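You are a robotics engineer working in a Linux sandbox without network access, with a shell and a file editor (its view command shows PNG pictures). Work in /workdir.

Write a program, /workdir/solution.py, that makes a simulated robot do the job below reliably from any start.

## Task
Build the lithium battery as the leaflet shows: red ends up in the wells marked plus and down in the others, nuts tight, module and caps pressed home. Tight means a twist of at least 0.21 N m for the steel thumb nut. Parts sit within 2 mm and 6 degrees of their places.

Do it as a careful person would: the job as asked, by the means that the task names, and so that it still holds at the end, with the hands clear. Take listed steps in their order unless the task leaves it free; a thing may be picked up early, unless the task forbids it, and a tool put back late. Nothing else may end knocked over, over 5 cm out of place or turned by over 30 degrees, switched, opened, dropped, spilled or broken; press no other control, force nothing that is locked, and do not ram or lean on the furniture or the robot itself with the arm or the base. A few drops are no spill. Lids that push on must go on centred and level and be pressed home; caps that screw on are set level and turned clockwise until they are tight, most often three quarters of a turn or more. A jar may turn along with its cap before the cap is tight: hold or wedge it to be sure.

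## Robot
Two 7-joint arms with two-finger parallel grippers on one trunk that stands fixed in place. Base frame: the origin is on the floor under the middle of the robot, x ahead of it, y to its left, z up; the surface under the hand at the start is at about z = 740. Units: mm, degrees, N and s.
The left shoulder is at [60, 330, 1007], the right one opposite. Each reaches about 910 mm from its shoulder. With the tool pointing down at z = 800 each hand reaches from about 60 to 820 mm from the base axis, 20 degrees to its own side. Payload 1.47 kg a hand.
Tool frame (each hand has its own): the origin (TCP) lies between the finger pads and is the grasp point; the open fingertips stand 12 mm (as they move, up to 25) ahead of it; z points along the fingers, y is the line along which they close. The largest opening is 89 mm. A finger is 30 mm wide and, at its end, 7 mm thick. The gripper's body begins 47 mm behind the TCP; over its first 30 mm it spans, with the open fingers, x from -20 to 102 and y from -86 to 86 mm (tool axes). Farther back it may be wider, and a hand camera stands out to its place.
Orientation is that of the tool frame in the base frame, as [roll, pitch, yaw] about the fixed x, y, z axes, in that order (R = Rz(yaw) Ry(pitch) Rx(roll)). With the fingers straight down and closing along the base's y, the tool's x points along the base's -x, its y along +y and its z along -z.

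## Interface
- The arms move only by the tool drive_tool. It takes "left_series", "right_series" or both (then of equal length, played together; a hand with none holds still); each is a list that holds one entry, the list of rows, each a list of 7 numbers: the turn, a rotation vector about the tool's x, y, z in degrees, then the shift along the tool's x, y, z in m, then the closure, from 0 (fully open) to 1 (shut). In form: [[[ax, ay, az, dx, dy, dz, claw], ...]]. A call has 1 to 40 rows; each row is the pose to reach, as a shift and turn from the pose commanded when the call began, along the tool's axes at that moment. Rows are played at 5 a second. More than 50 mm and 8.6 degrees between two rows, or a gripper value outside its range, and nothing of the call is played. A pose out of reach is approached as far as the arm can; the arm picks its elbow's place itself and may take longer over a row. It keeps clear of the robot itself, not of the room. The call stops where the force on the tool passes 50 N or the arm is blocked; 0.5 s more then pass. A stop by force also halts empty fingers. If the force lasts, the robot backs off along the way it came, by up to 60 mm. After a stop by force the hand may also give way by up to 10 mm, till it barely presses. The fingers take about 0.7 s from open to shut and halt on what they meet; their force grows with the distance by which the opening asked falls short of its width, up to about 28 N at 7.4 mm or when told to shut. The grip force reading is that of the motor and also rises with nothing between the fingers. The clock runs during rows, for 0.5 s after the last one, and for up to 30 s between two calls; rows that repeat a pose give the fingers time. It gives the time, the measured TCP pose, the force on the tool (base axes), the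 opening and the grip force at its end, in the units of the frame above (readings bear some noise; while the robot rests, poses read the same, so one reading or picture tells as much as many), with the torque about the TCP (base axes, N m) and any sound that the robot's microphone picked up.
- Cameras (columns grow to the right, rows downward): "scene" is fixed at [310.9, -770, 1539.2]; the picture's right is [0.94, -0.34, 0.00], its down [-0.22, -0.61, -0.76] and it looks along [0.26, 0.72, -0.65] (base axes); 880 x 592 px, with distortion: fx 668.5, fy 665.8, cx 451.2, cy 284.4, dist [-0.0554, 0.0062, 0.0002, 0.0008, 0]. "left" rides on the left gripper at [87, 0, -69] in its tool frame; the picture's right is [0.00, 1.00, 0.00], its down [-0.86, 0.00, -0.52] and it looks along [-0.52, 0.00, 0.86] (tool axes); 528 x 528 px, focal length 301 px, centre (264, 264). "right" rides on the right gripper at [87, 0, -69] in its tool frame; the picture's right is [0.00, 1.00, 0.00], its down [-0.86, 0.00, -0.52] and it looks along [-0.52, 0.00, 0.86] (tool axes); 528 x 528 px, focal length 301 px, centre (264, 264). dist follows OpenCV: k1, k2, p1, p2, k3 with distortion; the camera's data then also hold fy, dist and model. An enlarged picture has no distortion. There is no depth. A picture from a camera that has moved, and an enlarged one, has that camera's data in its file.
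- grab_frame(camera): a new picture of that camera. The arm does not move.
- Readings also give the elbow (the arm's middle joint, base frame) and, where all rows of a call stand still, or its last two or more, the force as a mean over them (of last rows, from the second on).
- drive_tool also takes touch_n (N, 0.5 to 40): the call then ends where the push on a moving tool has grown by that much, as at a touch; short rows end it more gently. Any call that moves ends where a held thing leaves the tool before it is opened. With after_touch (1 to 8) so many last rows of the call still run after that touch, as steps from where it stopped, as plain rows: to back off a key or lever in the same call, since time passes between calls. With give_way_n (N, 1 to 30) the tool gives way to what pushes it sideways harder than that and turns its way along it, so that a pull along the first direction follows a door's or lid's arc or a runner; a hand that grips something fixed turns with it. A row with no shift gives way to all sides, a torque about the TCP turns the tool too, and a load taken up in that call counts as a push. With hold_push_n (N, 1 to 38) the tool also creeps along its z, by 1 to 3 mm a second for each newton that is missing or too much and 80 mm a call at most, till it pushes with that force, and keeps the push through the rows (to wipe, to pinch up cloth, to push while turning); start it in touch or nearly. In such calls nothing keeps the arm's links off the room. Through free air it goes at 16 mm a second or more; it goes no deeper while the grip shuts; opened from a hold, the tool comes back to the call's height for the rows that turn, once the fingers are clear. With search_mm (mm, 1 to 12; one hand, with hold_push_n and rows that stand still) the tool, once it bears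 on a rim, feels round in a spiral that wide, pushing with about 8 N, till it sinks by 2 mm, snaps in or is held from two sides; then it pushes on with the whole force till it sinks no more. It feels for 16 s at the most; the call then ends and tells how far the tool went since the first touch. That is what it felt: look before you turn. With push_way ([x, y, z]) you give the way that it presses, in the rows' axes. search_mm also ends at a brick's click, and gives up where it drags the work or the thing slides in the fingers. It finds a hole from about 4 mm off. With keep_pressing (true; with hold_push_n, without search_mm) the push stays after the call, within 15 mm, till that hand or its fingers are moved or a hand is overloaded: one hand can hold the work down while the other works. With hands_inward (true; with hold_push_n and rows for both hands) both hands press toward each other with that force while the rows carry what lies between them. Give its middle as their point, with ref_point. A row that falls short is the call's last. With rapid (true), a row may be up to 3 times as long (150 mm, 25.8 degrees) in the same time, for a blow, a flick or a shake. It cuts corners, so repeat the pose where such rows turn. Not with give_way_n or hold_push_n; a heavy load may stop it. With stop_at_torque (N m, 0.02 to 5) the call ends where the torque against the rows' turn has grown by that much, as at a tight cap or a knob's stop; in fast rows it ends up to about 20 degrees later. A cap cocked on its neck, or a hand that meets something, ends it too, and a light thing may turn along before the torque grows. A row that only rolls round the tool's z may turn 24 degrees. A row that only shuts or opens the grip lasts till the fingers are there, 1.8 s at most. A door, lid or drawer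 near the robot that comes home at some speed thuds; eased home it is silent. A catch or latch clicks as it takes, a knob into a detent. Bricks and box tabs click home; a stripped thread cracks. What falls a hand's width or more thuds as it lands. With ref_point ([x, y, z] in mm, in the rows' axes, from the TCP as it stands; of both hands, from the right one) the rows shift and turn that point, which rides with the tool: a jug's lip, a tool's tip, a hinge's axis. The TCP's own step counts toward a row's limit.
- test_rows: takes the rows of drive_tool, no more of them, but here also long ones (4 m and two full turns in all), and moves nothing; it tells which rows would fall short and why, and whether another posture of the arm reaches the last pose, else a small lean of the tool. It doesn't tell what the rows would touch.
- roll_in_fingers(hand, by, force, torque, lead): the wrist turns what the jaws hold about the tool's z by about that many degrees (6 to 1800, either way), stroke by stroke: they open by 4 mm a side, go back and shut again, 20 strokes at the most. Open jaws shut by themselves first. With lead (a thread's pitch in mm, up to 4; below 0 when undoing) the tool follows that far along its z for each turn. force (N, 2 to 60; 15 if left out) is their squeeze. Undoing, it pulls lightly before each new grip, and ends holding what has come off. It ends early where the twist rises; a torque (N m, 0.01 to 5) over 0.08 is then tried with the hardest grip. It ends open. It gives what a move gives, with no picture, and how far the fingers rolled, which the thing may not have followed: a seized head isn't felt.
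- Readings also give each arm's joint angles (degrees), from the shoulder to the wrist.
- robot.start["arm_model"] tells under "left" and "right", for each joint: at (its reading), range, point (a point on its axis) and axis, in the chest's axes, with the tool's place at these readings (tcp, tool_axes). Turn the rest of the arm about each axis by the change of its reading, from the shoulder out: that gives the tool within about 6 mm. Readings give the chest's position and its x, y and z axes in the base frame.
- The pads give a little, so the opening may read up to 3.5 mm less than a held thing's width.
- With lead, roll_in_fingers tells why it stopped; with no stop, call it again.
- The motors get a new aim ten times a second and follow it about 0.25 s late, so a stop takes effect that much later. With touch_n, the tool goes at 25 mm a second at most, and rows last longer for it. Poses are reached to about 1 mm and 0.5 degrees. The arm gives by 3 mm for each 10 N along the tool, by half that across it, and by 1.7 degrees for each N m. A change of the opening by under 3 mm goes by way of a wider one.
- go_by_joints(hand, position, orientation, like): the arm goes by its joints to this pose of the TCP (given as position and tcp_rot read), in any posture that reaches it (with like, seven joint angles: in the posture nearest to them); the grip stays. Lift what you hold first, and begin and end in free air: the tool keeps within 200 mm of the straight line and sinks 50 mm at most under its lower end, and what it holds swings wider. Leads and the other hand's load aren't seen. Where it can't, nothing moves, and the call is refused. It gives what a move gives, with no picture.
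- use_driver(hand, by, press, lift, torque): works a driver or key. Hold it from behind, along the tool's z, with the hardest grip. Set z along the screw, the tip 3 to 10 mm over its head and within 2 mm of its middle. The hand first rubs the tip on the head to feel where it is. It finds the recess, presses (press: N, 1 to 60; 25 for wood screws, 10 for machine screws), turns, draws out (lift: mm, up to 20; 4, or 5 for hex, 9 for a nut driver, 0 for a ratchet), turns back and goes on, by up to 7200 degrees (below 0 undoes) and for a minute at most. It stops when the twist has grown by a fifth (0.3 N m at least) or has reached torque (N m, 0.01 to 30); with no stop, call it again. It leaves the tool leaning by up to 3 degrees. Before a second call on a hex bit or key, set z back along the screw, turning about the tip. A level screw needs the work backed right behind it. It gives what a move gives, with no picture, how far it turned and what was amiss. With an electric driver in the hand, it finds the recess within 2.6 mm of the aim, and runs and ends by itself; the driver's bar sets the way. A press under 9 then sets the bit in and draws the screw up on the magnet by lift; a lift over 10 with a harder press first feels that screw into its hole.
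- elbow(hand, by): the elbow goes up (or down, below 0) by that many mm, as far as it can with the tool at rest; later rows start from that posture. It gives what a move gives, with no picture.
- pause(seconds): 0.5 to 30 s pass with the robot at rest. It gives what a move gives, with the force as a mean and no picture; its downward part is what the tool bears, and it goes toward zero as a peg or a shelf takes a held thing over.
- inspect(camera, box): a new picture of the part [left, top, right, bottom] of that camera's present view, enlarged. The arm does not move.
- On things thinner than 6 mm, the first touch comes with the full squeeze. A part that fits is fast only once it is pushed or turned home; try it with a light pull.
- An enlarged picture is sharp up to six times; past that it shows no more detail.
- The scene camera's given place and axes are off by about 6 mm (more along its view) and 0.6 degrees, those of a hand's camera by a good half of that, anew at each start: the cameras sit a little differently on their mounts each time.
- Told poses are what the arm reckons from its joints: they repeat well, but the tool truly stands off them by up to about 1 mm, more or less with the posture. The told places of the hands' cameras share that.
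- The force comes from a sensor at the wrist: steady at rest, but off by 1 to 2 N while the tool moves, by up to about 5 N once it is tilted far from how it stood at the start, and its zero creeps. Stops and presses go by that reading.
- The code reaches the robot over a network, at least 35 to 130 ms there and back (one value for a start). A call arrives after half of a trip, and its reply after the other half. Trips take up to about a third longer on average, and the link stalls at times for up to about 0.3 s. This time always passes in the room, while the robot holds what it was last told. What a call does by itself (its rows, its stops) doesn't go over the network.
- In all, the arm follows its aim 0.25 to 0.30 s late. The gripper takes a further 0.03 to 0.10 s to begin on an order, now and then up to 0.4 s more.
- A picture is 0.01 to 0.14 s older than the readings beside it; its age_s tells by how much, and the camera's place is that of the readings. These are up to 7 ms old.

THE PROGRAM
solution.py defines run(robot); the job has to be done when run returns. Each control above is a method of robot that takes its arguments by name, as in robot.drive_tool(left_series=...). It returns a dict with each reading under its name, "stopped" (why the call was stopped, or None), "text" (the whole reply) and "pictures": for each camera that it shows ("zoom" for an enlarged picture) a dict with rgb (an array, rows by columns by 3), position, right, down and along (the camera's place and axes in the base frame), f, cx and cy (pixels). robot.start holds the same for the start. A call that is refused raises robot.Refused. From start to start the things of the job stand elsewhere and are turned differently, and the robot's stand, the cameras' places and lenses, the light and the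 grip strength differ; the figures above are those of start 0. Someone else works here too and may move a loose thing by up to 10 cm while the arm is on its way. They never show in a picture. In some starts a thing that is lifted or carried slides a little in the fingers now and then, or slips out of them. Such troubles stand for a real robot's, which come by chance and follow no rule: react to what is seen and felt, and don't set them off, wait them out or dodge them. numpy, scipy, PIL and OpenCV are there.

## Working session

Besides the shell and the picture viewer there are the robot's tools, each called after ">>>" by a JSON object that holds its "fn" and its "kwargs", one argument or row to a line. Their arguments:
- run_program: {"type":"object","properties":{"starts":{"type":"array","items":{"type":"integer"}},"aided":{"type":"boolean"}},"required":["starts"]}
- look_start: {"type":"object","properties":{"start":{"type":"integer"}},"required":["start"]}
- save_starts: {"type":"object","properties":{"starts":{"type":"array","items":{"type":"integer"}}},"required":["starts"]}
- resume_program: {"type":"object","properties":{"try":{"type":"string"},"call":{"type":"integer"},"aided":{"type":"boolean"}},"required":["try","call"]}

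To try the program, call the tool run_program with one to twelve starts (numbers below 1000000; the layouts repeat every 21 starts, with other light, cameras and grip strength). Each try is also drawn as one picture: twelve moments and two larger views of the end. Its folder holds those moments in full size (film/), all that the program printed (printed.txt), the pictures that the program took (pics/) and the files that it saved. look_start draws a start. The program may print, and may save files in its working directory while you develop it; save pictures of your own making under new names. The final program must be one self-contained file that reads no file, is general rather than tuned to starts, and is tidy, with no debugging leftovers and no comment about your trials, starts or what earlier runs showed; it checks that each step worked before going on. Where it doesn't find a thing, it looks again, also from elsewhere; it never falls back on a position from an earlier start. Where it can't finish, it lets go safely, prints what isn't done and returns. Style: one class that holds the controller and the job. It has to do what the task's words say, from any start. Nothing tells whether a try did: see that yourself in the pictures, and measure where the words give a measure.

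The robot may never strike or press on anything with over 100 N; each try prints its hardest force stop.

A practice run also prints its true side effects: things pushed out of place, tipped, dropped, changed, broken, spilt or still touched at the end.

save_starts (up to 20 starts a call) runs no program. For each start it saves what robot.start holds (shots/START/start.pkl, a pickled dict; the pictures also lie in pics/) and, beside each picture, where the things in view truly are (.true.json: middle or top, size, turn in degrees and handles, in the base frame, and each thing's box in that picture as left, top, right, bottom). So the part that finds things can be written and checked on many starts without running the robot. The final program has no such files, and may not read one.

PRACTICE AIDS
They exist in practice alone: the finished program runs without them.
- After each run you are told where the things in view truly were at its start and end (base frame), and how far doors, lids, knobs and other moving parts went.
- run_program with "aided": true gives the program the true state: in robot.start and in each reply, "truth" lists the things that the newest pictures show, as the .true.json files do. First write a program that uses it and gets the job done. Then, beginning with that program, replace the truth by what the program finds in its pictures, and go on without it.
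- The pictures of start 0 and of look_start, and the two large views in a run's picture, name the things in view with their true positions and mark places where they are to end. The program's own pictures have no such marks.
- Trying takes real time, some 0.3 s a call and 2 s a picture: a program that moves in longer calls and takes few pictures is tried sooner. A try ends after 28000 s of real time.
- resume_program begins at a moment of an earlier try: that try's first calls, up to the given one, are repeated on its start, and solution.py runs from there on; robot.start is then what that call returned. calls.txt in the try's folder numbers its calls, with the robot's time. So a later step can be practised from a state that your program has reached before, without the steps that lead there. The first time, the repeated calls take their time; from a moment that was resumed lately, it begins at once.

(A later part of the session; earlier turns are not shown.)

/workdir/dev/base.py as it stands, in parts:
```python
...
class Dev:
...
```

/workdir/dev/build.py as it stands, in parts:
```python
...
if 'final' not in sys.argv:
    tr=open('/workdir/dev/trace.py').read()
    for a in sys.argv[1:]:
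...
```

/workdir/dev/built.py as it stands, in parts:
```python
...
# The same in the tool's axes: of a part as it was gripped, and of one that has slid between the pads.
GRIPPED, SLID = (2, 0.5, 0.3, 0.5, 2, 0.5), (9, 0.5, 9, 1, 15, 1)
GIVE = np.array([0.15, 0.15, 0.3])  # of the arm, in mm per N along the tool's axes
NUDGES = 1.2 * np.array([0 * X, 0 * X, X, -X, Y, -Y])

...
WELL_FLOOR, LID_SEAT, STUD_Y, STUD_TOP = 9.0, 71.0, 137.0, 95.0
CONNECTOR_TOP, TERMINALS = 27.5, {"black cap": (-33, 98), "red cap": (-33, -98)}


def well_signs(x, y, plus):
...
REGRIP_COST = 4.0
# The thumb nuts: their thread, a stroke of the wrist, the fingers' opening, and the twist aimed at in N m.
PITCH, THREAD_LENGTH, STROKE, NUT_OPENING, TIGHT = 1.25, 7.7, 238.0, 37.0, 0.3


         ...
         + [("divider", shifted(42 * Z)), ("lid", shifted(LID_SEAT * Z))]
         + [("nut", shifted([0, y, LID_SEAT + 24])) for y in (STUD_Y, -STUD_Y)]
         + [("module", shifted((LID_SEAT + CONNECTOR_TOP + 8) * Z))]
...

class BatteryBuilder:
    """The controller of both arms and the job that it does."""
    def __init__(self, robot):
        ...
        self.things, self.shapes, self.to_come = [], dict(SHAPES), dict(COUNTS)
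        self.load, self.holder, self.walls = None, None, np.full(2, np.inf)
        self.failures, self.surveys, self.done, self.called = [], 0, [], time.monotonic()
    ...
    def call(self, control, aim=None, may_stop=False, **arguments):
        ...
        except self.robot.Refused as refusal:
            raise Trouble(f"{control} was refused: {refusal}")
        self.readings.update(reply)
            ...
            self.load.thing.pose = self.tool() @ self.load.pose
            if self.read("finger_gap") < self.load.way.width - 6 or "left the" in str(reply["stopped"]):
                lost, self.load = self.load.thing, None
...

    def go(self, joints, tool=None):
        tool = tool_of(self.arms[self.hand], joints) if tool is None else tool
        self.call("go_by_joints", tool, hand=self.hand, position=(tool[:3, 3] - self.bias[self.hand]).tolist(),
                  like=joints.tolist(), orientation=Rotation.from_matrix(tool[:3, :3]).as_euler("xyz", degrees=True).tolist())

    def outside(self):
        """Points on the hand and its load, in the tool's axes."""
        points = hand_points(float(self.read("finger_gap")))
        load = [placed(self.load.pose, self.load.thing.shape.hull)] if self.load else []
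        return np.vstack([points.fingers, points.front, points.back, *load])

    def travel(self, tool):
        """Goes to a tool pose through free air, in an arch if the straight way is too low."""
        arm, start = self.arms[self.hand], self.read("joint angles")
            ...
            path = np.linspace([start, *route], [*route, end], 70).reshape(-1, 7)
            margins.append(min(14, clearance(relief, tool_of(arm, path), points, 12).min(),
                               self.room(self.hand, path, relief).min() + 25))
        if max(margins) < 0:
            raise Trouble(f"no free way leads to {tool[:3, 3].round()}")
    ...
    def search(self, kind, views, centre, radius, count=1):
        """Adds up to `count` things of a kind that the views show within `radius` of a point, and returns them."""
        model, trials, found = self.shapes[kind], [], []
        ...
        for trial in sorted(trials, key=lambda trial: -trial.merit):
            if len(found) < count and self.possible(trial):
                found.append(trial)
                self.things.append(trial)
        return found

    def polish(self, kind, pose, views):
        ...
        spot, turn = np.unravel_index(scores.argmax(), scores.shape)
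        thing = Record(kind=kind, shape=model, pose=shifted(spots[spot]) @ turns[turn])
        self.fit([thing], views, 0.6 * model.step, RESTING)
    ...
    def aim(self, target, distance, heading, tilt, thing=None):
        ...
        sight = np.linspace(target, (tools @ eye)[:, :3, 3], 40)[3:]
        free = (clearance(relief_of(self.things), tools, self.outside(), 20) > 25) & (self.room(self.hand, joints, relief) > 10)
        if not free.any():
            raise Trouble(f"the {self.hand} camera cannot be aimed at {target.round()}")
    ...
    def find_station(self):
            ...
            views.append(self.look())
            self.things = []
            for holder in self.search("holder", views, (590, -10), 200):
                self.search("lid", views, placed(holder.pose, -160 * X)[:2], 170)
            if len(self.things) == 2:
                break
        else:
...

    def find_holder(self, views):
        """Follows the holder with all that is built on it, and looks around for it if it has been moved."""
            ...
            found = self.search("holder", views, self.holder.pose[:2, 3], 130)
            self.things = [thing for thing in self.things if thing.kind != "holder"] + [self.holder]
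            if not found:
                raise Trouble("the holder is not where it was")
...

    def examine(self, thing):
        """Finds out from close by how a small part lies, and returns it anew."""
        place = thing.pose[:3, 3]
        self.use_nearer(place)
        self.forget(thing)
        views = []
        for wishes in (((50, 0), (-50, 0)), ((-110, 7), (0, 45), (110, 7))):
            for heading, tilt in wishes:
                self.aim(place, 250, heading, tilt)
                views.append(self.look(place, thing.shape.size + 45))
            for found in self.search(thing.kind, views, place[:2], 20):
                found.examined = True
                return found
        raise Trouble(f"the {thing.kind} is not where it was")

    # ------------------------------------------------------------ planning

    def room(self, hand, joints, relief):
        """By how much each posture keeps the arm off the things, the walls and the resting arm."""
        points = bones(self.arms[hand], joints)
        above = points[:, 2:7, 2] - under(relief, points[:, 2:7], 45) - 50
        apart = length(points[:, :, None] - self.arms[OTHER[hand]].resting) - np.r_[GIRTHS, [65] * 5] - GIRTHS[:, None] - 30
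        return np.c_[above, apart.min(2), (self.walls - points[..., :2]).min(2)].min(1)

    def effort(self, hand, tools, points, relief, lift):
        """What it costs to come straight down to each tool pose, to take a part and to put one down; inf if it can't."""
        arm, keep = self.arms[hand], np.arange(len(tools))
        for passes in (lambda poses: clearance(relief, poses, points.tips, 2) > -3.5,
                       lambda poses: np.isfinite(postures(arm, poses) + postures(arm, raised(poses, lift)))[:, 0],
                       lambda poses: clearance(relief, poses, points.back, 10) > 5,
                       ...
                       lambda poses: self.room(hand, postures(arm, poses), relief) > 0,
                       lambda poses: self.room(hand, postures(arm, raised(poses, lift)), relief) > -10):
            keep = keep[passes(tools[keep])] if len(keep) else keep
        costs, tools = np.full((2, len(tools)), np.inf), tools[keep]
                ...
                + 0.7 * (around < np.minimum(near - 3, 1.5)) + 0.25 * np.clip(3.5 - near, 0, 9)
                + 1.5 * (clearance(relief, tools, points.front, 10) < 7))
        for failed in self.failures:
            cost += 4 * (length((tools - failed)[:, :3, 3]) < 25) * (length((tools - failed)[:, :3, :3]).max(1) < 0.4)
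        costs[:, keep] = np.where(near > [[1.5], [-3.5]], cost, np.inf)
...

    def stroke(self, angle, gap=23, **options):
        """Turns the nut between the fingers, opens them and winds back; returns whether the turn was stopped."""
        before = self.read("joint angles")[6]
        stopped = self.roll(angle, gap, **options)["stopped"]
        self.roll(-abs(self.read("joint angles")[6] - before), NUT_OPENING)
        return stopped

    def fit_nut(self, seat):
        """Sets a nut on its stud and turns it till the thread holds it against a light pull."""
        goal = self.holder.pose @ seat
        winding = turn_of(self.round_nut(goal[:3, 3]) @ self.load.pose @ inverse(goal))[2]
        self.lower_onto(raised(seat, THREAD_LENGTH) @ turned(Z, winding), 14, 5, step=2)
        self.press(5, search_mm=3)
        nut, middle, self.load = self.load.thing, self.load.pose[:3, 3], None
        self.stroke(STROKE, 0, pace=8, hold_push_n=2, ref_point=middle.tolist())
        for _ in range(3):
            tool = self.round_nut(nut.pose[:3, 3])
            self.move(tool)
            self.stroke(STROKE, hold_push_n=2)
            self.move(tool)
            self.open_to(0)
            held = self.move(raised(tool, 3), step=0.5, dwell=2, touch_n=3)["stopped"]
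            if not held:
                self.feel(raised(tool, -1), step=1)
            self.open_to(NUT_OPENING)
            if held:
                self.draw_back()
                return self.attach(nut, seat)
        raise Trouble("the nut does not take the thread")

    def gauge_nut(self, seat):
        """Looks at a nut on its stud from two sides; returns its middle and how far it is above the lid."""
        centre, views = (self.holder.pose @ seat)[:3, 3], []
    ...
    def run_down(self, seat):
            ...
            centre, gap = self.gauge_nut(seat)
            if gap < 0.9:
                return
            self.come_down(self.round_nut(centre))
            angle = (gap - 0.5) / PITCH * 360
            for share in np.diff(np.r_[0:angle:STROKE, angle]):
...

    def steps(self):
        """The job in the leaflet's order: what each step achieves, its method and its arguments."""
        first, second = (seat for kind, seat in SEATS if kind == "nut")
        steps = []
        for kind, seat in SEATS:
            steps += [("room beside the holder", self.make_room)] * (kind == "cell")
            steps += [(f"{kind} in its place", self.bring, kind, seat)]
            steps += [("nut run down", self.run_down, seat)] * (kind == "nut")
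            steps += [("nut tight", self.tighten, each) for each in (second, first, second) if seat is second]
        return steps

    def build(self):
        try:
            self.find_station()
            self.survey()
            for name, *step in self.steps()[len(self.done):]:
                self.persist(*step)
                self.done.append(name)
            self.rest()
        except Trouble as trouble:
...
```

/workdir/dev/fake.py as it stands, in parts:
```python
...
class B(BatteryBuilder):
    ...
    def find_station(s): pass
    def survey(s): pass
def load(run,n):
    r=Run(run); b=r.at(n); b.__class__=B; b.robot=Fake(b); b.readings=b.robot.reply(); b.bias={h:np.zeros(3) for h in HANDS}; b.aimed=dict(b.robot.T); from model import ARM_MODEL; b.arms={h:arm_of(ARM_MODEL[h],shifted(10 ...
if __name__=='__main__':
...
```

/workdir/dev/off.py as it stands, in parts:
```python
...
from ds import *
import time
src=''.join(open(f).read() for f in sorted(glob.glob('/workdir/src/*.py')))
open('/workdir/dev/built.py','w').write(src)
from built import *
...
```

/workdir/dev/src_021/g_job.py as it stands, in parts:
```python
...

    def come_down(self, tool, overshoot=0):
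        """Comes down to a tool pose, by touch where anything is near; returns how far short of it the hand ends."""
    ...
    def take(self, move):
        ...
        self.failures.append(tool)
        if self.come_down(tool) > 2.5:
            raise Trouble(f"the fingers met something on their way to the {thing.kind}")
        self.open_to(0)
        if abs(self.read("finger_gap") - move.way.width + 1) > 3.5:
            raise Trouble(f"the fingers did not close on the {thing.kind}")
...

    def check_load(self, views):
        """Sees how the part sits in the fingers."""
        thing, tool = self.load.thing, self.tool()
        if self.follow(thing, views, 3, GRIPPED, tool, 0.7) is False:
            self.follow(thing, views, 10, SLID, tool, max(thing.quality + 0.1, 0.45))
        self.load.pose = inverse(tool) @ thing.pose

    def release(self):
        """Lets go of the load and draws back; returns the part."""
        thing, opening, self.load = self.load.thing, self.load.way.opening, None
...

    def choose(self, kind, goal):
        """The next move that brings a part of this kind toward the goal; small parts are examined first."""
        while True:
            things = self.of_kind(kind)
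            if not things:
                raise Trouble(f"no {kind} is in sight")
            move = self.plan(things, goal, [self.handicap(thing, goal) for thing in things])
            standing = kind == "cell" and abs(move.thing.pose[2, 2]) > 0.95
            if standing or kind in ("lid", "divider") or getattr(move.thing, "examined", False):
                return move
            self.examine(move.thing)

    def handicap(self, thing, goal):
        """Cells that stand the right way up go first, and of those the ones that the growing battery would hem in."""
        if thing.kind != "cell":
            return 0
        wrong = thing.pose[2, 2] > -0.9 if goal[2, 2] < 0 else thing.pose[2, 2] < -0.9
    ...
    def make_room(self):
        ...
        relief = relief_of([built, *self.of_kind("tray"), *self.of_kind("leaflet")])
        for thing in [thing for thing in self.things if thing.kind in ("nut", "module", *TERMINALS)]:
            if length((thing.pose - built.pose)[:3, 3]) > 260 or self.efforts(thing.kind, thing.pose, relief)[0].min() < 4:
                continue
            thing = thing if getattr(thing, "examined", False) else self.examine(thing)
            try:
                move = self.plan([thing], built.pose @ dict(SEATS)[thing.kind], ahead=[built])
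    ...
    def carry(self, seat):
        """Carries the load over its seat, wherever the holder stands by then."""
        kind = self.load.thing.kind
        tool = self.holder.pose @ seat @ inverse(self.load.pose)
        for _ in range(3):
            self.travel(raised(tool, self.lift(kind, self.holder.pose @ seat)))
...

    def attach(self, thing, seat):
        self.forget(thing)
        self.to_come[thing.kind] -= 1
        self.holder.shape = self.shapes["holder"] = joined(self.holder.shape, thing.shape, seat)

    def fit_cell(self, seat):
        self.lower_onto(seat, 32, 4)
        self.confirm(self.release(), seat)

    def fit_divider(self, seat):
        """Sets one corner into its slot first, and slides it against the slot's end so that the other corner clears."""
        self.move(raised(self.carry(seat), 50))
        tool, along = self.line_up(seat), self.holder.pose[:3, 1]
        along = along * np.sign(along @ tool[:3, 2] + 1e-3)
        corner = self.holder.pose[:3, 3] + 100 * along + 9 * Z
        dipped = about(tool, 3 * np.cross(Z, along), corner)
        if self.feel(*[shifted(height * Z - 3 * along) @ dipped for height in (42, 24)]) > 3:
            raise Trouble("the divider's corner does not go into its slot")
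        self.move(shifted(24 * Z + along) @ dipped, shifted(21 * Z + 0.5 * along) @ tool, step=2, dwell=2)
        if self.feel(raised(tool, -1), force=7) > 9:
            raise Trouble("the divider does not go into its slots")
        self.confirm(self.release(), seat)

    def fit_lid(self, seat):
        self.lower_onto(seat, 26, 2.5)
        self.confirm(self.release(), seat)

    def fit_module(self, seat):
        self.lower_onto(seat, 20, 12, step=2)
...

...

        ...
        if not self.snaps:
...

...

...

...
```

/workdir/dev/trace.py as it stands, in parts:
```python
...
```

```bash
cd /workdir/dev; mkdir -p svold; cp sv*.pkl svold/; timeout 570 ./both.sh t5.py | cut -c1-260
```

```text
0 [1. 6. 4. 1. 2. 5.] d0.9 | cells 12 minq 0.71 [(90, 7.9)] | mod(318,-262,16) t36 q0.8 | red(721,-171,10) t180 q1.0 | bla(533,-311,21) t0 q1.0 | nut(735,-381,11) t180 q0.9 e0.9/180 | nut(702,-282,11) t0 q0.9 e0.9/0
1 [1. 7. 4. 0. 2. 5.] d0.9 | cells 12 minq 0.67  | mod(668,-383,29) t1 q0.9 | red(460,-354,21) t0 q1.0 | bla(321,-95,10) t0 q1.0 | nut(405,-326,22) t0 q0.9 e1.0/0 | nut(650,-281,22) t0 q0.8 e1.2/0
2 [1. 8. 4. 1. 2. 8.] d1.0 | cells 12 minq 0.67  | mod(653,-272,18) t0 q1.0 | red(447,-383,21) t0 q1.0 | bla(625,-200,21) t0 q0.9 | nut(612,-467,11) t0 q0.9 e0.5/0 | nut(415,-463,12) t172 q0.6 e2.7/64
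3 [1. 6. 4. 1. 2. 5.] d1.0 | cells 12 minq 0.72  | mod(631,-340,15) t90 q1.0 | red(554,-239,21) t0 q1.0 | bla(253,-346,21) t0 q1.0 | nut(370,-450,11) t180 q0.9 e0.7/180 | nut(613,-101,11) t0 q0.9 e1.2/0
4 [1. 6. 4. 0. 2. 5.] d0.9 | cells 12 minq 0.72  | mod(651,-419,18) t0 q0.9 | red(455,-301,21) t0 q1.0 | bla(669,-273,21) t0 q1.0 | nut(410,-286,22) t0 q0.9 e0.3/0 | nut(760,-45,11) t0 q0.9 e0.2/0
5 [1. 7. 4. 1. 2. 9.] d0.9 | cells 12 minq 0.71  | mod(719,-123,16) t36 q1.0 e6.1/36 | red(645,-305,21) t0 q1.0 | bla(649,-255,21) t0 q1.0 | nut(465,-293,22) t0 q0.9 e1.4/0 | nut(565,-409,11) t68 q0.6 e11.7/90
6 [1. 6. 5. 1. 2. 8.] d0.9 | cells 12 minq 0.74  | mod(623,-343,34) t18 q0.9 | red(322,-469,10) t0 q1.0 | bla(432,-478,10) t0 q1.0 | nut(626,-236,22) t0 q0.9 e1.1/0 | nut(628,-300,29) t81 q0.7 e65.1/0
7 [1. 6. 4. 1. 2. 5.] d0.9 | cells 12 minq 0.79  | mod(791,-392,24) t27 q1.0 | red(509,-447,21) t0 q1.0 | bla(512,-375,21) t0 q1.0 | nut(774,-292,22) t0 q0.9 e0.9/0 | nut(672,-479,11) t0 q0.9 e0.9/0
8 [1. 8. 4. 1. 2. 5.] d0.8 | cells 12 minq 0.69  | mod(610,-179,16) t36 q0.8 | red(332,-324,21) t0 q1.0 | bla(246,-341,21) t0 q1.0 | nut(263,-262,22) t0 q0.9 e0.3/0 | nut(405,-457,11) t0 q0.9 e0.5/0
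9 [1. 6. 4. 0. 2. 5.] d0.9 | cells 12 minq 0.72 [(90, 7.0)] | mod(540,-318,30) t2 q0.9 | red(427,-353,21) t0 q1.0 | bla(671,-307,21) t0 q1.0 | nut(689,-235,11) t0 q0.9 e2.2/0 | nut(382,-411,11) t0 q0.9 e2.1/0
10 [1. 6. 4. 1. 2. 5.] d0.9 | cells 12 minq 0.77  | mod(712,-377,16) t36 q1.0 | red(536,-339,21) t0 q1.0 | bla(486,-466,10) t0 q1.0 | nut(370,-289,22) t0 q0.9 e1.4/0 | nut(414,-441,22) t0 q0.9 e1.1/0
11 [1. 6. 5. 1. 2. 5.] d0.9 | cells 12 minq 0.77  | mod(598,-280,27) t36 q1.0 | red(693,-173,10) t91 q1.0 | bla(341,-273,21) t0 q0.9 | nut(369,-363,22) t0 q0.9 e0.5/0 | nut(469,-461,11) t0 q0.9 e0.4/0
12 [1. 7. 3. 1. 2. 5.] d0.9 | cells 12 minq 0.68  | mod(431,-385,29) t1 q0.9 | red(374,-302,20) t1 q1.0 | bla(613,-407,10) t90 q0.9 | nut(498,-361,22) t0 q0.9 e1.8/0 | nut(651,-303,22) t0 q0.8 e1.7/0
13 [1. 7. 5. 0. 2. 5.] d0.9 | cells 12 minq 0.69  | mod(696,-220,27) t36 q0.9 | red(592,-374,10) t90 q1.0 | bla(808,-198,10) t0 q1.0 | nut(627,-266,22) t0 q0.9 e0.5/0 | nut(448,-316,22) t0 q0.9 e1.0/0
14 [1. 6. 4. 1. 2. 8.] d0.9 | cells 12 minq 0.71  | mod(452,-409,24) t31 q0.9 | red(576,-214,21) t0 q1.0 | bla(554,-339,21) t0 q1.0 | nut(594,-76,13) t65 q0.7 e3.3/70 | nut(404,-408,13) t65 q0.6 e13.4/90
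15 [1. 7. 4. 1. 2. 5.] d0.8 | cells 12 minq 0.63 [(90, 5.7), (90, 8.6)] | mod(802,-96,19) t9 q1.0 | red(468,-343,21) t0 q1.0 | bla(663,-325,21) t0 q1.0 | nut(647,-251,22) t0 q0.9 e1.6/0 | nut(508,-390,11) t0 q0.9 e2.1/0
16 [1. 7. 5. 1. 2. 5.] d0.9 | cells 12 minq 0.68  | mod(404,-353,28) t7 q0.9 | red(580,-110,21) t0 q1.0 | bla(383,-457,10) t0 q1.0 | nut(229,-152,11) t0 q0.9 e1.3/0 | nut(292,-416,11) t0 q0.9 e1.2/0
17 [1. 7. 5. 1. 2. 5.] d0.9 | cells 12 minq 0.68 [(90, 4.9)] | mod(649,-464,8) t180 q0.9 | red(738,-270,21) t0 q1.0 | bla(548,-462,10) t0 q1.0 | nut(795,-129,11) t0 q1.0 e0.6/0 | nut(496,-434,11) t0 q0.9 e1.0/0
18 [1. 8. 4. 1. 2. 5.] d0.9 | cells 12 minq 0.56  | mod(607,-249,32) t3 q0.9 | red(695,-150,10) t0 q1.0 | bla(677,-56,21) t0 q1.0 | nut(709,-191,11) t0 q0.9 e1.1/0 | nut(516,-367,15) t87 q0.8 e1.6/90
19 [1. 6. 4. 1. 2. 5.] d0.9 | cells 12 minq 0.72 [(90, 7.0)] | mod(753,-287,18) t0 q0.9 | red(741,-141,10) t0 q1.0 | bla(435,-253,21) t0 q1.0 | nut(613,-425,11) t0 q0.9 e0.8/0 | nut(700,-351,22) t0 q0.9 e1.0/0
20 [1. 8. 4. 1. 2. 6.] d0.9 | cells 12 minq 0.68  | mod(753,87,26) t18 q1.0 | red(411,-193,21) t0 q1.0 | bla(421,-242,21) t0 q1.0 | nut(422,-139,22) t0 q0.9 e1.4/0 | nut(612,-180,22) t0 q0.9 e1.4/0
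```

```bash
cd /workdir/dev; python3 - <<'E'
from ed import *
# ---- constants
rep('''# The thumb nuts: their thread, a stroke of the wrist, the fingers' opening, and the twist aimed at in N m.
PITCH, THREAD_LENGTH, STROKE, NUT_OPENING, TIGHT = 1.25, 7.7, 238.0, 37.0, 0.3
''','''# The thumb nuts: their thread, a stroke of the wrist and the fingers' opening.
PITCH, THREAD_LENGTH, STROKE, NUT_OPENING = 1.25, 7.0, 238.0, 37.0
# Twists in N m: of a nut that bears, of one that is tight with a margin, and the most that is applied.
BEARING, TIGHT, FIRM = 0.2, 0.24, 0.36
''')
rep('LID_SEAT + 24])) for y','LID_SEAT + 24.7])) for y')
rep('''class BatteryBuilder:''','''class Refusal(Trouble):
    """The robot did not take a call."""


class BatteryBuilder:''')
rep('raise Trouble(f"{control} was refused','raise Refusal(f"{control} was refused')
rep('if self.read("finger_gap") < self.load.way.width - 6 or','if self.read("finger_gap") < max(self.load.way.width - 6, 0.8) or')
rep('self.load, self.holder, self.walls = None, None, np.full(2, np.inf)','self.load, self.holder, self.walls, self.offered = None, None, np.full(2, np.inf), False')
rep('''GRIPPED, SLID = (2, 0.5, 0.3, 0.5, 2, 0.5), (9, 0.5, 9, 1, 15, 1)
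''','''GRIPPED, SLID = (2, 0.5, 0.3, 0.5, 2, 0.5), (9, 0.5, 9, 1, 15, 1)
IN_PLANE = np.array([1, 0.01, 1, 0.01, 1, 0.01])
''')
# ---- motion
method('go','''
    def go(self, joints, tool=None):
        """Goes to a posture by the joints, or by rows along the same way if that is refused."""
        arm, start = self.arms[self.hand], self.read("joint angles")
        tool = tool_of(arm, joints) if tool is None else tool
        try:
            self.call("go_by_joints", tool, hand=self.hand, position=(tool[:3, 3] - self.bias[self.hand]).tolist(),
                      like=joints.tolist(), orientation=Rotation.from_matrix(tool[:3, :3]).as_euler("xyz", degrees=True).tolist())
        except Refusal:
            way = np.r_[tool_of(arm, np.linspace(start, joints, int(abs(joints - start).max() / 5) + 2))[1:-1], [tool]]
            for stretch in np.array_split(way, len(way) // 10 + 1):
                self.move(*stretch)
''')
rep('''            margins.append(min(14, clearance(relief, tool_of(arm, path), points, 12).min(),
                               self.room(self.hand, path, relief).min() + 25))
''','''            margins.append(min(clearance(relief, tool_of(arm, path), points, 12).min(),
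                               self.room(self.hand, path, relief).min() + 25,
                               np.interp(self.spacing(self.hand, path).min(), (-100, 0), (1, 14))))
''')
method('room','''
    def room(self, hand, joints, relief):
        """By how much each posture keeps the arm off the things and the walls."""
        points = bones(self.arms[hand], joints)
        above = points[:, 2:7, 2] - under(relief, points[:, 2:7], 45) - 50
        return np.c_[above, (self.walls - points[..., :2]).min(2)].min(1)

    def spacing(self, hand, joints):
        """By how much each posture keeps the arm off the resting one."""
        apart = length(bones(self.arms[hand], joints)[:, :, None] - self.arms[OTHER[hand]].resting)
        return (apart - np.r_[GIRTHS, [65] * 5] - GIRTHS[:, None] - 30).min((1, 2))
''')
rep('''                       lambda poses: self.room(hand, postures(arm, raised(poses, lift)), relief) > -10):
''','''                       lambda poses: self.room(hand, postures(arm, raised(poses, lift)), relief) > -10,
                       lambda poses: self.spacing(hand, postures(arm, raised(poses, lift))) > -10):
''')
rep('''                + 1.5 * (clearance(relief, tools, points.front, 10) < 7))
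''','''                + 1.5 * (clearance(relief, tools, points.front, 10) < 7)
                + np.maximum(1 - self.spacing(hand, joints.T) / 40, 0))
''')
rep('''        free = (clearance(relief_of(self.things), tools, self.outside(), 20) > 25) & (self.room(self.hand, joints, relief) > 10)
''','''        free = ((clearance(relief_of(self.things), tools, self.outside(), 20) > 25)
                & (self.room(self.hand, joints, relief) > 10) & (self.spacing(self.hand, joints) > 10))
''')
# ---- looking
method('examine','''
    def examine(self, thing):
        """Finds out from close by how a small part lies."""
        place, views = thing.pose[:3, 3], []
        self.use_nearer(place)
        self.forget(thing)
        for wishes, least in ((((50, 0), (-50, 0)), 0.78), (((-110, 7), (0, 45), (110, 7)), 0.52)):
            for heading, tilt in wishes:
                self.aim(place, 250, heading, tilt)
                views.append(self.look(place, thing.shape.size + 45))
            self.fit([thing], views, 4, LOOSE)
            best = max(self.search(thing.kind, views, place[:2], 20) + [thing] * self.possible(thing),
                       key=lambda rival: rival.merit, default=thing)
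            self.things = known
            if best.quality > least:
                thing.pose, thing.examined = best.pose, True
                return self.things.append(thing)
        raise Trouble(f"the {thing.kind} is not where it was")
''')
E
grep -n "self.search(" ../src/*.py
```

```text
../src/e_look.py:69:            for holder in self.search("holder", views, (590, -10), 200):
../src/e_look.py:70:                self.search("lid", views, placed(holder.pose, -160 * X)[:2], 170)
../src/e_look.py:114:                self.search(kind, views, (middle + offset * X)[:2], radius, count - len(self.of_kind(kind)))
../src/e_look.py:122:            found = self.search("holder", views, self.holder.pose[:2, 3], 130)
../src/e_look.py:139:            best = max(self.search(thing.kind, views, place[:2], 20) + [thing] * self.possible(thing),
```

```bash
cd /workdir/dev; python3 - <<'E'
from ed import *
rep('"""Adds up to `count` things of a kind that the views show within `radius` of a point, and returns them."""','"""Up to `count` further things of a kind that the views show within `radius` of a point."""')
rep('''            if len(found) < count and self.possible(trial):
                found.append(trial)
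                self.things.append(trial)
''','''            if len(found) < count and not any(self.overlap(trial, thing) for thing in found):
                found.append(trial)
''')
rep('''            self.things = []
            for holder in self.search("holder", views, (590, -10), 200):
                self.search("lid", views, placed(holder.pose, -160 * X)[:2], 170)
''','''            self.things = []
            for holder in self.search("holder", views, (590, -10), 200):
                self.things = [holder]
                self.things += self.search("lid", views, placed(holder.pose, -160 * X)[:2], 170)
''')
rep('                self.search(kind, views, (middle + offset * X)[:2]','                self.things += self.search(kind, views, (middle + offset * X)[:2]')
rep('''            self.things = [thing for thing in self.things if thing.kind != "holder"] + [self.holder]
''','''            self.things.append(self.holder)
''')
method('examine','''
    def examine(self, thing):
        """Finds out from close by how a small part lies."""
        place, views = thing.pose[:3, 3], []
        self.use_nearer(place)
        self.forget(thing)
        for wishes, least in ((((50, 0), (-50, 0)), 0.78), (((-110, 7), (0, 45), (110, 7)), 0.52)):
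            for heading, tilt in wishes:
                self.aim(place, 250, heading, tilt)
                views.append(self.look(place, thing.shape.size + 45))
            self.fit([thing], views, 4, LOOSE)
            for rival in self.search(thing.kind, views, place[:2], 20):
                if rival.quality > thing.quality - 0.12:
                    thing.pose, thing.quality, thing.seen = rival.pose, rival.quality, rival.seen
            if thing.quality > least and self.possible(thing):
                thing.examined = True
                return self.things.append(thing)
        raise Trouble(f"the {thing.kind} is not where it was")
''')
rep('''            thing = thing if getattr(thing, "examined", False) else self.examine(thing)
''','''            if not thing.examined:
                self.examine(thing)
''')
rep('thing = Record(kind=kind, shape=model, pose=shifted(spots[spot]) @ turns[turn])','thing = Record(kind=kind, shape=model, pose=shifted(spots[spot]) @ turns[turn], examined=False)')
rep('''    def find_holder(self''','''    def find_parts(self):
        """Surveys the table till all parts are known, three times at most."""
        for _ in range(3):
            self.survey()
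            if all(len(self.of_kind(kind)) == count for kind, count in self.to_come.items()):
                return
        if not self.of_kind("tray"):
            raise Trouble("the tray was not found")

    def find_holder(self''')
# ---- handling
method('come_down','''
    def come_down(self, tool, overshoot=0, target=None):
        """Comes down to a tool pose, by touch where anything is near; returns how far short of it the hand ends."""
        points, load = self.outside(), self.load and self.load.thing
        guard = np.clip(10 - clearance(self.relief_without(load), tool[None], points, 10)[0], 15, 110)
        self.move(raised(self.backed_off(tool, min(guard, 30)), max(guard - 30, 0)))
        if target and self.follow(target, [self.look_at(target)], least=0.25) is False:
            raise Trouble(f"the {target.kind} is not where it was")
        return self.feel(self.backed_off(tool, min(guard, 30)), self.backed_off(tool, -overshoot)) - overshoot
''')
rep('if self.come_down(tool) > 2.5:','if self.come_down(tool, target=thing) > 2.5:')
rep('if abs(self.read("finger_gap") - move.way.width + 1) > 3.5:','if not max(move.way.width - 4.5, 0.8) < self.read("finger_gap") < move.way.width + 2.5:')
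method('check_load','''
    def check_load(self, views):
        """Sees how the part sits in the fingers; a thin sheet cannot leave their plane."""
        thing, tool = self.load.thing, self.tool()
        freedom = IN_PLANE if thing.kind == "divider" else 1
        if self.follow(thing, views, 3, np.multiply(GRIPPED, freedom), tool, 0.7) is False:
            self.follow(thing, views, 10, np.multiply(SLID, freedom), tool, max(thing.quality + 0.1, 0.45))
        self.load.pose = inverse(tool) @ thing.pose
''')
method('choose','''
    def choose(self, kind, goal):
        """The next move that brings a part of this kind toward the goal.  What may lie anyhow is examined first."""
        things = self.of_kind(kind)
        if not things:
            raise Trouble(f"no {kind} is in sight")
        if kind == "cell":
            least = min(self.handicap(thing, goal) for thing in things)
            unsure = [t for t in things if abs(t.pose[2, 2]) < 0.95 and self.handicap(t, goal) < least + 10]
        else:
            unsure = things * (kind in SMALL_PARTS)
        for thing in unsure:
            if not thing.examined:
                self.examine(thing)
        return self.plan(things, goal, [self.handicap(thing, goal) for thing in things])
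''')
E
grep -n "def handicap" -A9 ../src/g_job.py
```

```text
102:    def handicap(self, thing, goal):
103-        """Cells that stand the right way up go first, and of those the ones that the growing battery would hem in."""
104-        if thing.kind != "cell":
105-            return 0
106-        wrong = thing.pose[2, 2] > -0.9 if goal[2, 2] < 0 else thing.pose[2, 2] < -0.9
107-        apart = abs(placed(inverse(self.holder.pose), thing.pose[:3, 3])[:2]) > (170, 200)
108-        return 20 * wrong + 3 * apart.any() - 40 * (length((thing.pose - goal)[:2, 3]) < 20)
109-
110-    def make_room(self):
111-        """Moves small parts away from beside the holder while the hand can still get at them."""
```

```bash
cd /workdir/dev; python3 - <<'E'
from ed import *
method('choose','''
    def choose(self, kind, goal):
        """The next move that brings a part of this kind toward the goal.  What may lie anyhow is examined first."""
        things = self.of_kind(kind)
        if not things:
            raise Trouble(f"no {kind} is in sight")
        for thing in things:
            if not thing.examined and (kind in SMALL_PARTS or kind == "cell" and abs(thing.pose[2, 2]) < 0.95):
                self.examine(thing)
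        return self.plan(things, goal, [self.handicap(thing, goal) for thing in things])
''')
rep('''CONNECTOR_TOP, TERMINALS = 27.5, {"black cap": (-33, 98), "red cap": (-33, -98)}
''','''CONNECTOR_TOP, TERMINALS = 27.5, {"black cap": (-33, 98), "red cap": (-33, -98)}
SMALL_PARTS = ("nut", "module", *TERMINALS)
''')
rep('if thing.kind in ("nut", "module", *TERMINALS)]','if thing.kind in SMALL_PARTS]')
rep('''        kind = self.load.thing.kind
        tool = self.holder.pose @ seat @ inverse(self.load.pose)
''','''        kind, self.offered = self.load.thing.kind, True
        tool = self.holder.pose @ seat @ inverse(self.load.pose)
''')
method('confirm','''
    def sits(self, thing, seat):
        """Whether a part is seen in its place, from where the hand is or else from two more sides."""
        for wish in (None, (0, 0), (0, 55)):
            thing.pose = self.holder.pose @ seat
            if wish:
                self.aim(thing.pose[:3, 3], 280, *wish)
            views = [self.look(), self.look_at(thing)]
            self.find_holder(views)
            thing.pose = goal = self.holder.pose @ seat
            there = self.follow(thing, views, 4, (3, 3, 0.3, 2, 2, 2), least=0.33 if thing.kind == "divider" else 0.5)
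            if there and length((thing.pose - goal)[:3, 3]) < 2.5 and angle_between(thing.pose[:3, 2], goal[:3, 2]) < 5:
                return True
        self.follow(thing, views, 12, LOOSE)
        return False

    def confirm(self, thing, seat):
        if not self.sits(thing, seat):
            raise Trouble(f"the {thing.kind} does not sit in its place")
        self.attach(thing, seat)
''')
method('attach','''
    def attach(self, thing, seat):
        """Makes a part in its place a piece of the holder."""
        self.forget(thing)
        self.to_come[thing.kind] -= 1
        self.offered = False
        self.holder.shape = self.shapes["holder"] = joined(self.holder.shape, thing.shape, seat)
''')
method('fit_divider','''
    def fit_divider(self, seat):
        """Sets one corner into its slot first, and slides it against the slot's end so that the other corner clears."""
        tool = self.carry(seat)
        for nudge in NUDGES[:4]:
            self.move(raised(tool, 50))
            tool, free = shifted(nudge) @ self.line_up(seat), self.read("ft_force")
            across, along = self.holder.pose[:3, :2].T
            along = along * np.sign(along @ tool[:3, 2] + 1e-3)
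            dipped = about(tool, 3 * np.cross(Z, along), self.holder.pose[:3, 3] + 100 * along + 9 * Z)
            if self.feel(*[shifted(height * Z - 3 * along) @ dipped for height in (42, 24)]) > 3:
                continue
            centred = shifted(0.45 * ((self.read("ft_force") - free) @ across) * across)
            dipped, tool = centred @ dipped, centred @ tool
            self.move(shifted(24 * Z + along) @ dipped, shifted(21 * Z + 0.5 * along) @ tool, step=2, dwell=2)
            if self.feel(raised(tool, -1), force=7) < 9:
                return self.confirm(self.release(), seat)
        raise Trouble("the divider does not go into its slots")
''')
method('snap_home','''
    def snap_home(self, seat, force, **options):
        """Presses the load till it snaps; if no snap is heard, the fingertips press it once more."""
        if not self.snaps:
            self.press(force, **options)
        thing = self.release()
        if not self.snaps:
            self.follow(thing, [self.look_at(thing)], 6, LOOSE)
            if length((thing.pose - self.holder.pose @ seat)[:2, 3]) > 3:
                raise Trouble(f"the {thing.kind} has missed its place")
            self.press_top(thing, seat)
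        self.confirm(thing, seat)

    def press_top(self, thing, seat):
        """Presses a part home with the shut fingertips."""
        top = (self.holder.pose @ seat)[:3, 3] + thing.shape.hull[:, 2].max() * Z
        if np.isnan(postures(self.arms[self.hand], tool_at(top + 70 * Z, self.bearing(top)))[0]):
            self.use(OTHER[self.hand])
        tool = tool_at(top + fingertip(0) * Z, self.bearing(top))
        self.open_to(0)
        self.travel(raised(tool, 40))
        self.move(raised(tool, 14))
        self.feel(raised(tool, -2), step=2)
        self.press(30)
        short = self.tool()[2, 3] - tool[2, 3]
        self.draw_back()
        self.open_to(50)
        if not self.snaps and short > 1.5:
            raise Trouble(f"the {thing.kind} does not snap home")

    def take_over(self, kind, seat):
        """Accepts a part that has got into its place in spite of trouble; returns whether there is one."""
        thing, self.offered = Record(kind=kind, shape=SHAPES[kind]), False
        others = [t for t in self.things if t.kind != kind or length((t.pose - self.holder.pose @ seat)[:3, 3]) > 15]
        others, self.things = self.things, others
        if kind == "nut" or not self.sits(thing, seat):
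            self.things = others
            return False
        if kind in SMALL_PARTS:
            self.press_top(thing, seat)
        self.attach(thing, seat)
        return True
''')
E
python3 - <<'E'
import re
s=open('/workdir/src/g_job.py').read()
print(s[s.index('    def bring'):s.index('    def round_nut')])
E
```

```text
    def bring(self, kind, seat):
        """Brings one part into its place, by way of stops if need be."""
        for _ in range(8):
            goal = raised(self.holder.pose @ seat, 6 * (kind == "divider"))
            move = self.choose(kind, goal)
            self.take(move)
            if move.final:
                self.snaps = 0
                return getattr(self, "fit_" + kind.split()[-1])(seat @ inverse(goal) @ move.end)
            self.put_down(move.end)
        raise Trouble(f"the {kind} was set down too often")

    # ------------------------------------------------------------ nuts
```

```bash
cd /workdir/dev; python3 - <<'E'
from ed import *
method('take_over','''
    def take_over(self, kind, seat):
        """Accepts a part that has got into its place in spite of trouble; returns whether there is one."""
        goal, self.offered = self.holder.pose @ seat, False
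        near = [thing for thing in self.of_kind(kind) if length((thing.pose - goal)[:3, 3]) < 15]
        thing = near[0] if near else Record(kind=kind, shape=SHAPES[kind])
        if kind == "nut" or not self.sits(thing, seat):
            return False
        if kind in SMALL_PARTS:
            self.press_top(thing, seat)
        self.attach(thing, seat)
        return True
''')
rep('''        """Brings one part into its place, by way of stops if need be."""
''','''        """Brings one part into its place, by way of stops if need be."""
        if self.offered and self.take_over(kind, seat):
            return None
''')
method('stroke','''
    def stroke(self, angle, gap=23, **options):
        """Turns the nut between the fingers, opens them and winds back; returns whether the turn was stopped."""
        start = self.aimed[self.hand]
        stopped = self.roll(angle, gap, **options)["stopped"]
        self.roll(60 - (turn_of(inverse(start) @ self.aimed[self.hand])[2] + 60) % 360, NUT_OPENING)
        return stopped
''')
method('fit_nut','''
    def fit_nut(self, seat):
        """Sets a nut on its stud and turns it till the thread holds it against a light pull."""
        goal = self.holder.pose @ seat
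        winding = turn_of(self.round_nut(goal[:3, 3]) @ self.load.pose @ inverse(goal))[2]
        self.lower_onto(raised(seat, THREAD_LENGTH) @ turned(Z, winding), 14, 5, step=2)
        self.press(5, search_mm=3)
        load, self.load = self.load, None
        self.stroke(STROKE, 0, pace=8, hold_push_n=2, ref_point=load.pose[:3, 3].tolist())
        tool = self.round_nut(load.thing.pose[:3, 3])
        for _ in range(3):
            self.move(tool)
            self.stroke(STROKE, hold_push_n=2)
            self.move(tool)
            self.open_to(0)
            if self.move(raised(tool, 3), step=0.5, dwell=2, touch_n=3)["stopped"]:
                self.open_to(NUT_OPENING)
                self.draw_back()
                return self.attach(load.thing, seat)
            self.feel(raised(tool, -1), step=1)
            self.open_to(NUT_OPENING)
        self.open_to(0)
        self.load, load.pose = load, inverse(self.round_nut(0 * Z + X)) @ shifted(X)
        raise Trouble("the nut does not take the thread")
''')
method('gauge_nut','''
    def gauge_nut(self, seat):
        """Looks at a nut on its stud from two sides; returns its middle and how far it is above the lid."""
        for _ in range(3):
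            centre, views = (self.holder.pose @ seat)[:3, 3], []
            if np.isnan(postures(self.arms[self.hand], raised(self.round_nut(centre), 50))[0]):
                self.use(OTHER[self.hand])
            self.open_to(NUT_OPENING)
            for turn in (180, 0):
                self.travel(raised(self.round_nut(centre), 50) @ turned(Z, turn))
                views += [self.look(), self.look(centre, 50)]
            self.find_holder(views)
            lid, nut = (Record(kind=kind, shape=SHAPES[kind], pose=self.holder.pose @ pose)
                        for kind, pose in (("lid", dict(SEATS)["lid"]), ("nut", raised(seat, 3))))
            if (length(nut.pose[:3, 3] - centre) < 15 and self.follow(lid, views, 3, (1, 1, 1, 1, 0.3, 1))
                    and self.follow(nut, views, 6, (1, 1, 6, 1, 1, 0.1))):
                return nut.pose[:3, 3], (inverse(lid.pose) @ nut.pose)[2, 3] + LID_SEAT - seat[2, 3]
        raise Trouble("the nut cannot be seen on its stud")
''')
rep('if gap < 0.9:','if gap < 1.3:')
rep('angle = (gap - 0.5) / PITCH','angle = (gap - 0.75) / PITCH')
method('tighten','''
    def twist(self):
        """The greatest steady twist that the nut stands while the pads creep over one of its teeth."""
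        start, loose, twists = self.aimed[self.hand], self.read("moment")[2], [0]
        while len(twists) < 13 and max(twists) < FIRM - 0.04:
            self.drive([[0, 0, 0, 0, 0, 0]] + [[0, 0, 3, 0, 0, 0]] * 3, 0)
            twists.append(self.read("moment")[2] - loose)
        self.open_to(NUT_OPENING)
        self.move(start)
        return max(twists)

    def tighten(self, seat):
        """Turns a nut till it bears, then as firmly as the fingers can, and feels that it is tight."""
        self.come_down(self.round_nut(self.gauge_nut(seat)[0]))
        for _ in range(5):
            if self.stroke(STROKE, 0, pace=8, stop_at_torque=BEARING):
                break
        for _ in range(3):
            self.stroke(STROKE, 0, pace=8, stop_at_torque=FIRM)
            if self.twist() > TIGHT:
                return self.draw_back()
        raise Trouble("the nut does not get tight")

    # ------------------------------------------------------------ the whole''')
method('steps','''
    def steps(self):
        """The job in the leaflet's order: what each step achieves, its method and its arguments."""
        first, second = (seat for kind, seat in SEATS if kind == "nut")
        steps = []
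        for kind, seat in SEATS:
            steps += [("", self.make_room)] * (kind == "cell")
            steps += [(f"{kind} in its place", self.bring, kind, seat)]
            steps += [("nut run down", self.run_down, seat)] * (kind == "nut")
            steps += [("nut tight", self.tighten, each) for each in (second, first, second) if seat is second]
        return steps

    def let_go(self):
        """Sets down what is still held, right below the hand."""
        if self.load:
            tool = self.tool()
            self.feel(raised(tool, TABLE - placed(tool, self.outside())[:, 2].min()), step=9)
            self.release()
''')
method('build','''
    def build(self):
        steps = self.steps()
        try:
            self.find_station()
            self.persist(self.find_parts)
            for name, *step in steps[len(self.done):]:
                self.persist(*step)
                self.done.append(name)
        except Trouble as trouble:
            left = Counter(name for name, *_ in steps[len(self.done):] if name)
            print(f"Stopped, as {trouble}.  Not done:", ", ".join(f"{name} ({count} x)" for name, count in left.items()))
        self.attempt(self.get_clear, self.let_go, self.rest)
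''')
method('recover','''
    def attempt(self, *steps):
        """Does each of the steps as far as it goes."""
        for step in steps:
            try:
                step()
            except Trouble as trouble:
                print(f"Trouble: {trouble}")

    def recover(self, trouble):
        """Puts back whatever is held, clears the hand and looks everything over again."""
        print(f"Trouble: {trouble}")
        self.attempt(self.get_clear, self.get_clear, self.let_go, self.survey)
''')
rep('''import time
''','''import time
from collections import Counter
''')
rep("inverse(self.round_nut(0 * Z + X)) @ shifted(X)","inverse(tool) @ shifted(load.thing.pose[:3, 3])")
E
cd ..; python3 - <<'E'
s=open('/workdir/dev/trace.py').read()
s=s.replace('''            self.shapes = dict(SHAPES, holder=self.holder.shape); self._resumed = True; self._np = 0''','''            self.shapes = dict(SHAPES, holder=self.holder.shape); self._resumed = True; self._np = 0; self.called = time.monotonic(); self.offered = getattr(self, 'offered', False)
            for t in self.things: t.examined = getattr(t, 'examined', False)''')
s=s.replace("{'STOP' * bool(r['stopped'])}","{'STOP ' + str(r['stopped'])[:50] if r['stopped'] else ''}")
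s=s.replace('''    def survey(self):
        if self._resumed: self._resumed = False; return
''','''    def find_parts(self):
        if not self._resumed: super().find_parts()
    def examine(self, thing):
        super().examine(thing); _log(f"EXAMINED {thing.kind} {thing.pose[:3,3].round(1)} t{angle_between(thing.pose[:3,2], Z):.0f} q{thing.quality:.2f}")
    def twist(self):
        r = super().twist(); _log(f"TWIST {r:.2f}"); return r
    def survey(self):
''')
s=s.replace("if step.__name__ != 'make_room':","if step.__name__ not in ('make_room', 'find_parts'):")
open('/workdir/dev/trace.py','w').write(s)
E
python3 dev/build.py; cd dev; sed -i 's/b.settled=True/b.settled=True; b.offered=False; b.called=time.monotonic()\n    for t in b.things: t.examined=False\n    return b/; s/k.get(.stop_at_torque.)==.1/k.get("stop_at_torque")==.2/; s/s.m=s.m+.1 if .stop_at_torque. in k else 0/s.m=s.m+.1 if rows[-1,2]==3 else 0/; s/def survey(s): pass/def find_parts(s): pass/' fake.py; tail -12 fake.py | cut -c1-200; python3 fake.py; grep -n "^==" ../runs/021_start12/trace.txt | sed -n 13,18p;  grep -n "^==" ../runs/021_start16/trace.txt | sed -n 13,20p
```

```text
built 1652 lines
    def plan(s,*a,**k): m=super().plan(*a,**k); s._w=m.way.width; return m
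    def gauge_nut(s,seat):
        c,g=super().gauge_nut(seat); s._g=4-getattr(s,'_g',0); return c,s._g
    def recover(s,t): raise RuntimeError(t)
    def find_station(s): pass
    def find_parts(s): pass
def load(run,n):
    r=Run(run); b=r.at(n); b.__class__=B; b.robot=Fake(b); b.readings=b.robot.reply(); b.bias={h:np.zeros(3) for h in HANDS}; b.aimed=dict(b.robot.T); from model import ARM_MODEL; b.arms={h:arm_of(ARM
    for t in b.things: t.examined=False
    return b; b.snaps=0; return b
if __name__=='__main__':
    b=load('018',814); b.done=b.steps()[:24]; b.build(); print(b.done[24:],b.robot.n)
285:== bring divider call 348 t495 done 24
308:== bring lid call 374 t532 done 25
328:== bring nut call 397 t563 done 26
360:== run_down  call 433 t649 done 27
393:== bring nut call 469 t730 done 28
404:== recover call 481 t783 done 28
272:== bring divider call 335 t526 done 24
295:== bring lid call 361 t561 done 25
304:== recover call 369 t574 done 25
335:== bring nut call 423 t665 done 26
368:== run_down  call 460 t738 done 27
424:== bring nut call 522 t868 done 28
443:== recover call 542 t910 done 28
475:== recover call 597 t994 done 28Traceback (most recent call last):
  File "/workdir/dev/fake.py", line 37, in <module>
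    b=load('018',814); b.done=b.steps()[:24]; b.build(); print(b.done[24:],b.robot.n)
                                              ~~~~~~~^^
  File "/workdir/dev/built.py", line 1556, in build
    self.persist(*step)
    ~~~~~~~~~~~~^^^^^^^
  File "/workdir/dev/built.py", line 1527, in persist
    return step(*arguments)
  File "/workdir/dev/built.py", line 1420, in bring
    self.take(move)
    ~~~~~~~~~^^^^^^
  File "/workdir/dev/built.py", line 1181, in take
    self.use(move.hand)
    ~~~~~~~~^^^^^^^^^^^
  File "/workdir/dev/built.py", line 605, in use
    self.rest()
    ~~~~~~~~~^^
  File "/workdir/dev/built.py", line 600, in rest
    self.travel(tool_of(self.arms[self.hand], self.arms[self.hand].rest))
    ~~~~~~~~~~~^^^^^^^^^^^^^^^^^^^^^^^^^^^^^^^^^^^^^^^^^^^^^^^^^^^^^^^^^^
  File "/workdir/dev/built.py", line 597, in travel
    self.go(end, tool)
    ~~~~~~~^^^^^^^^^^^
  File "/workdir/dev/built.py", line 568, in go
    self.call("go_by_joints", tool, hand=self.hand, position=(tool[:3, 3] - self.bias[self.hand]).tolist(),
    ~~~~~~~~~^^^^^^^^^^^^^^^^^^^^^^^^^^^^^^^^^^^^^^^^^^^^^^^^^^^^^^^^^^^^^^^^^^^^^^^^^^^^^^^^^^^^^^^^^^^^^^
              like=joints.tolist(), orientation=Rotation.from_matrix(tool[:3, :3]).as_euler("xyz", degrees=True).tolist())
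              ^^^^^^^^^^^^^^^^^^^^^^^^^^^^^^^^^^^^^^^^^^^^^^^^^^^^^^^^^^^^^^^^^^^^^^^^^^^^^^^^^^^^^^^^^^^^^^^^^^^^^^^^^^^^
  File "/workdir/dev/built.py", line 511, in call
    self.snaps += "heard: snap" in reply["text"]
    ^^^^^^^^^^
AttributeError: 'B' object has no attribute 'snaps'. Did you mean: 'shapes'?
```

```bash
cd /workdir/dev; sed -i 's/    return b; b.snaps=0; return b/    b.snaps=0; return b/' fake.py; python3 fake.py; cat > z1.py <<'E'

_Traced = BatteryBuilder
class BatteryBuilder(_Traced):
    def steps(self):
        return ([(k, self.bring, k, s) for k, s in SEATS if k == 'nut'] + [("", self.swap)]
                + [(k, self.bring, k, raised(s, -LID_SEAT)) for k, s in SEATS[-3:]])
    def fit_nut(self, seat):
        nut = self.load.thing; self.carry(raised(seat, 7)); self.offered = False; self.put_down(self.load.origin); nut.kind = 'spare'; self.to_come['nut'] -= 1
    def swap(self):
        lid = self.of_kind('lid')[0]; self.to_come['lid'] = 0; self.holder.kind = 'fixed'
        self.holder = lid; lid.kind = 'holder'; self.shapes['holder'] = lid.shape; self.shapes['fixed'] = SHAPES['holder']
E
cd ..; python3 dev/build.py dev/z1.py
```

```text
['divider in its place', 'lid in its place', 'nut in its place', 'nut run down', 'nut in its place', 'nut run down', 'nut tight', 'nut tight', 'nut tight', 'module in its place', 'black cap in its place', 'red cap in its place'] 209
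built 1663 lines
```

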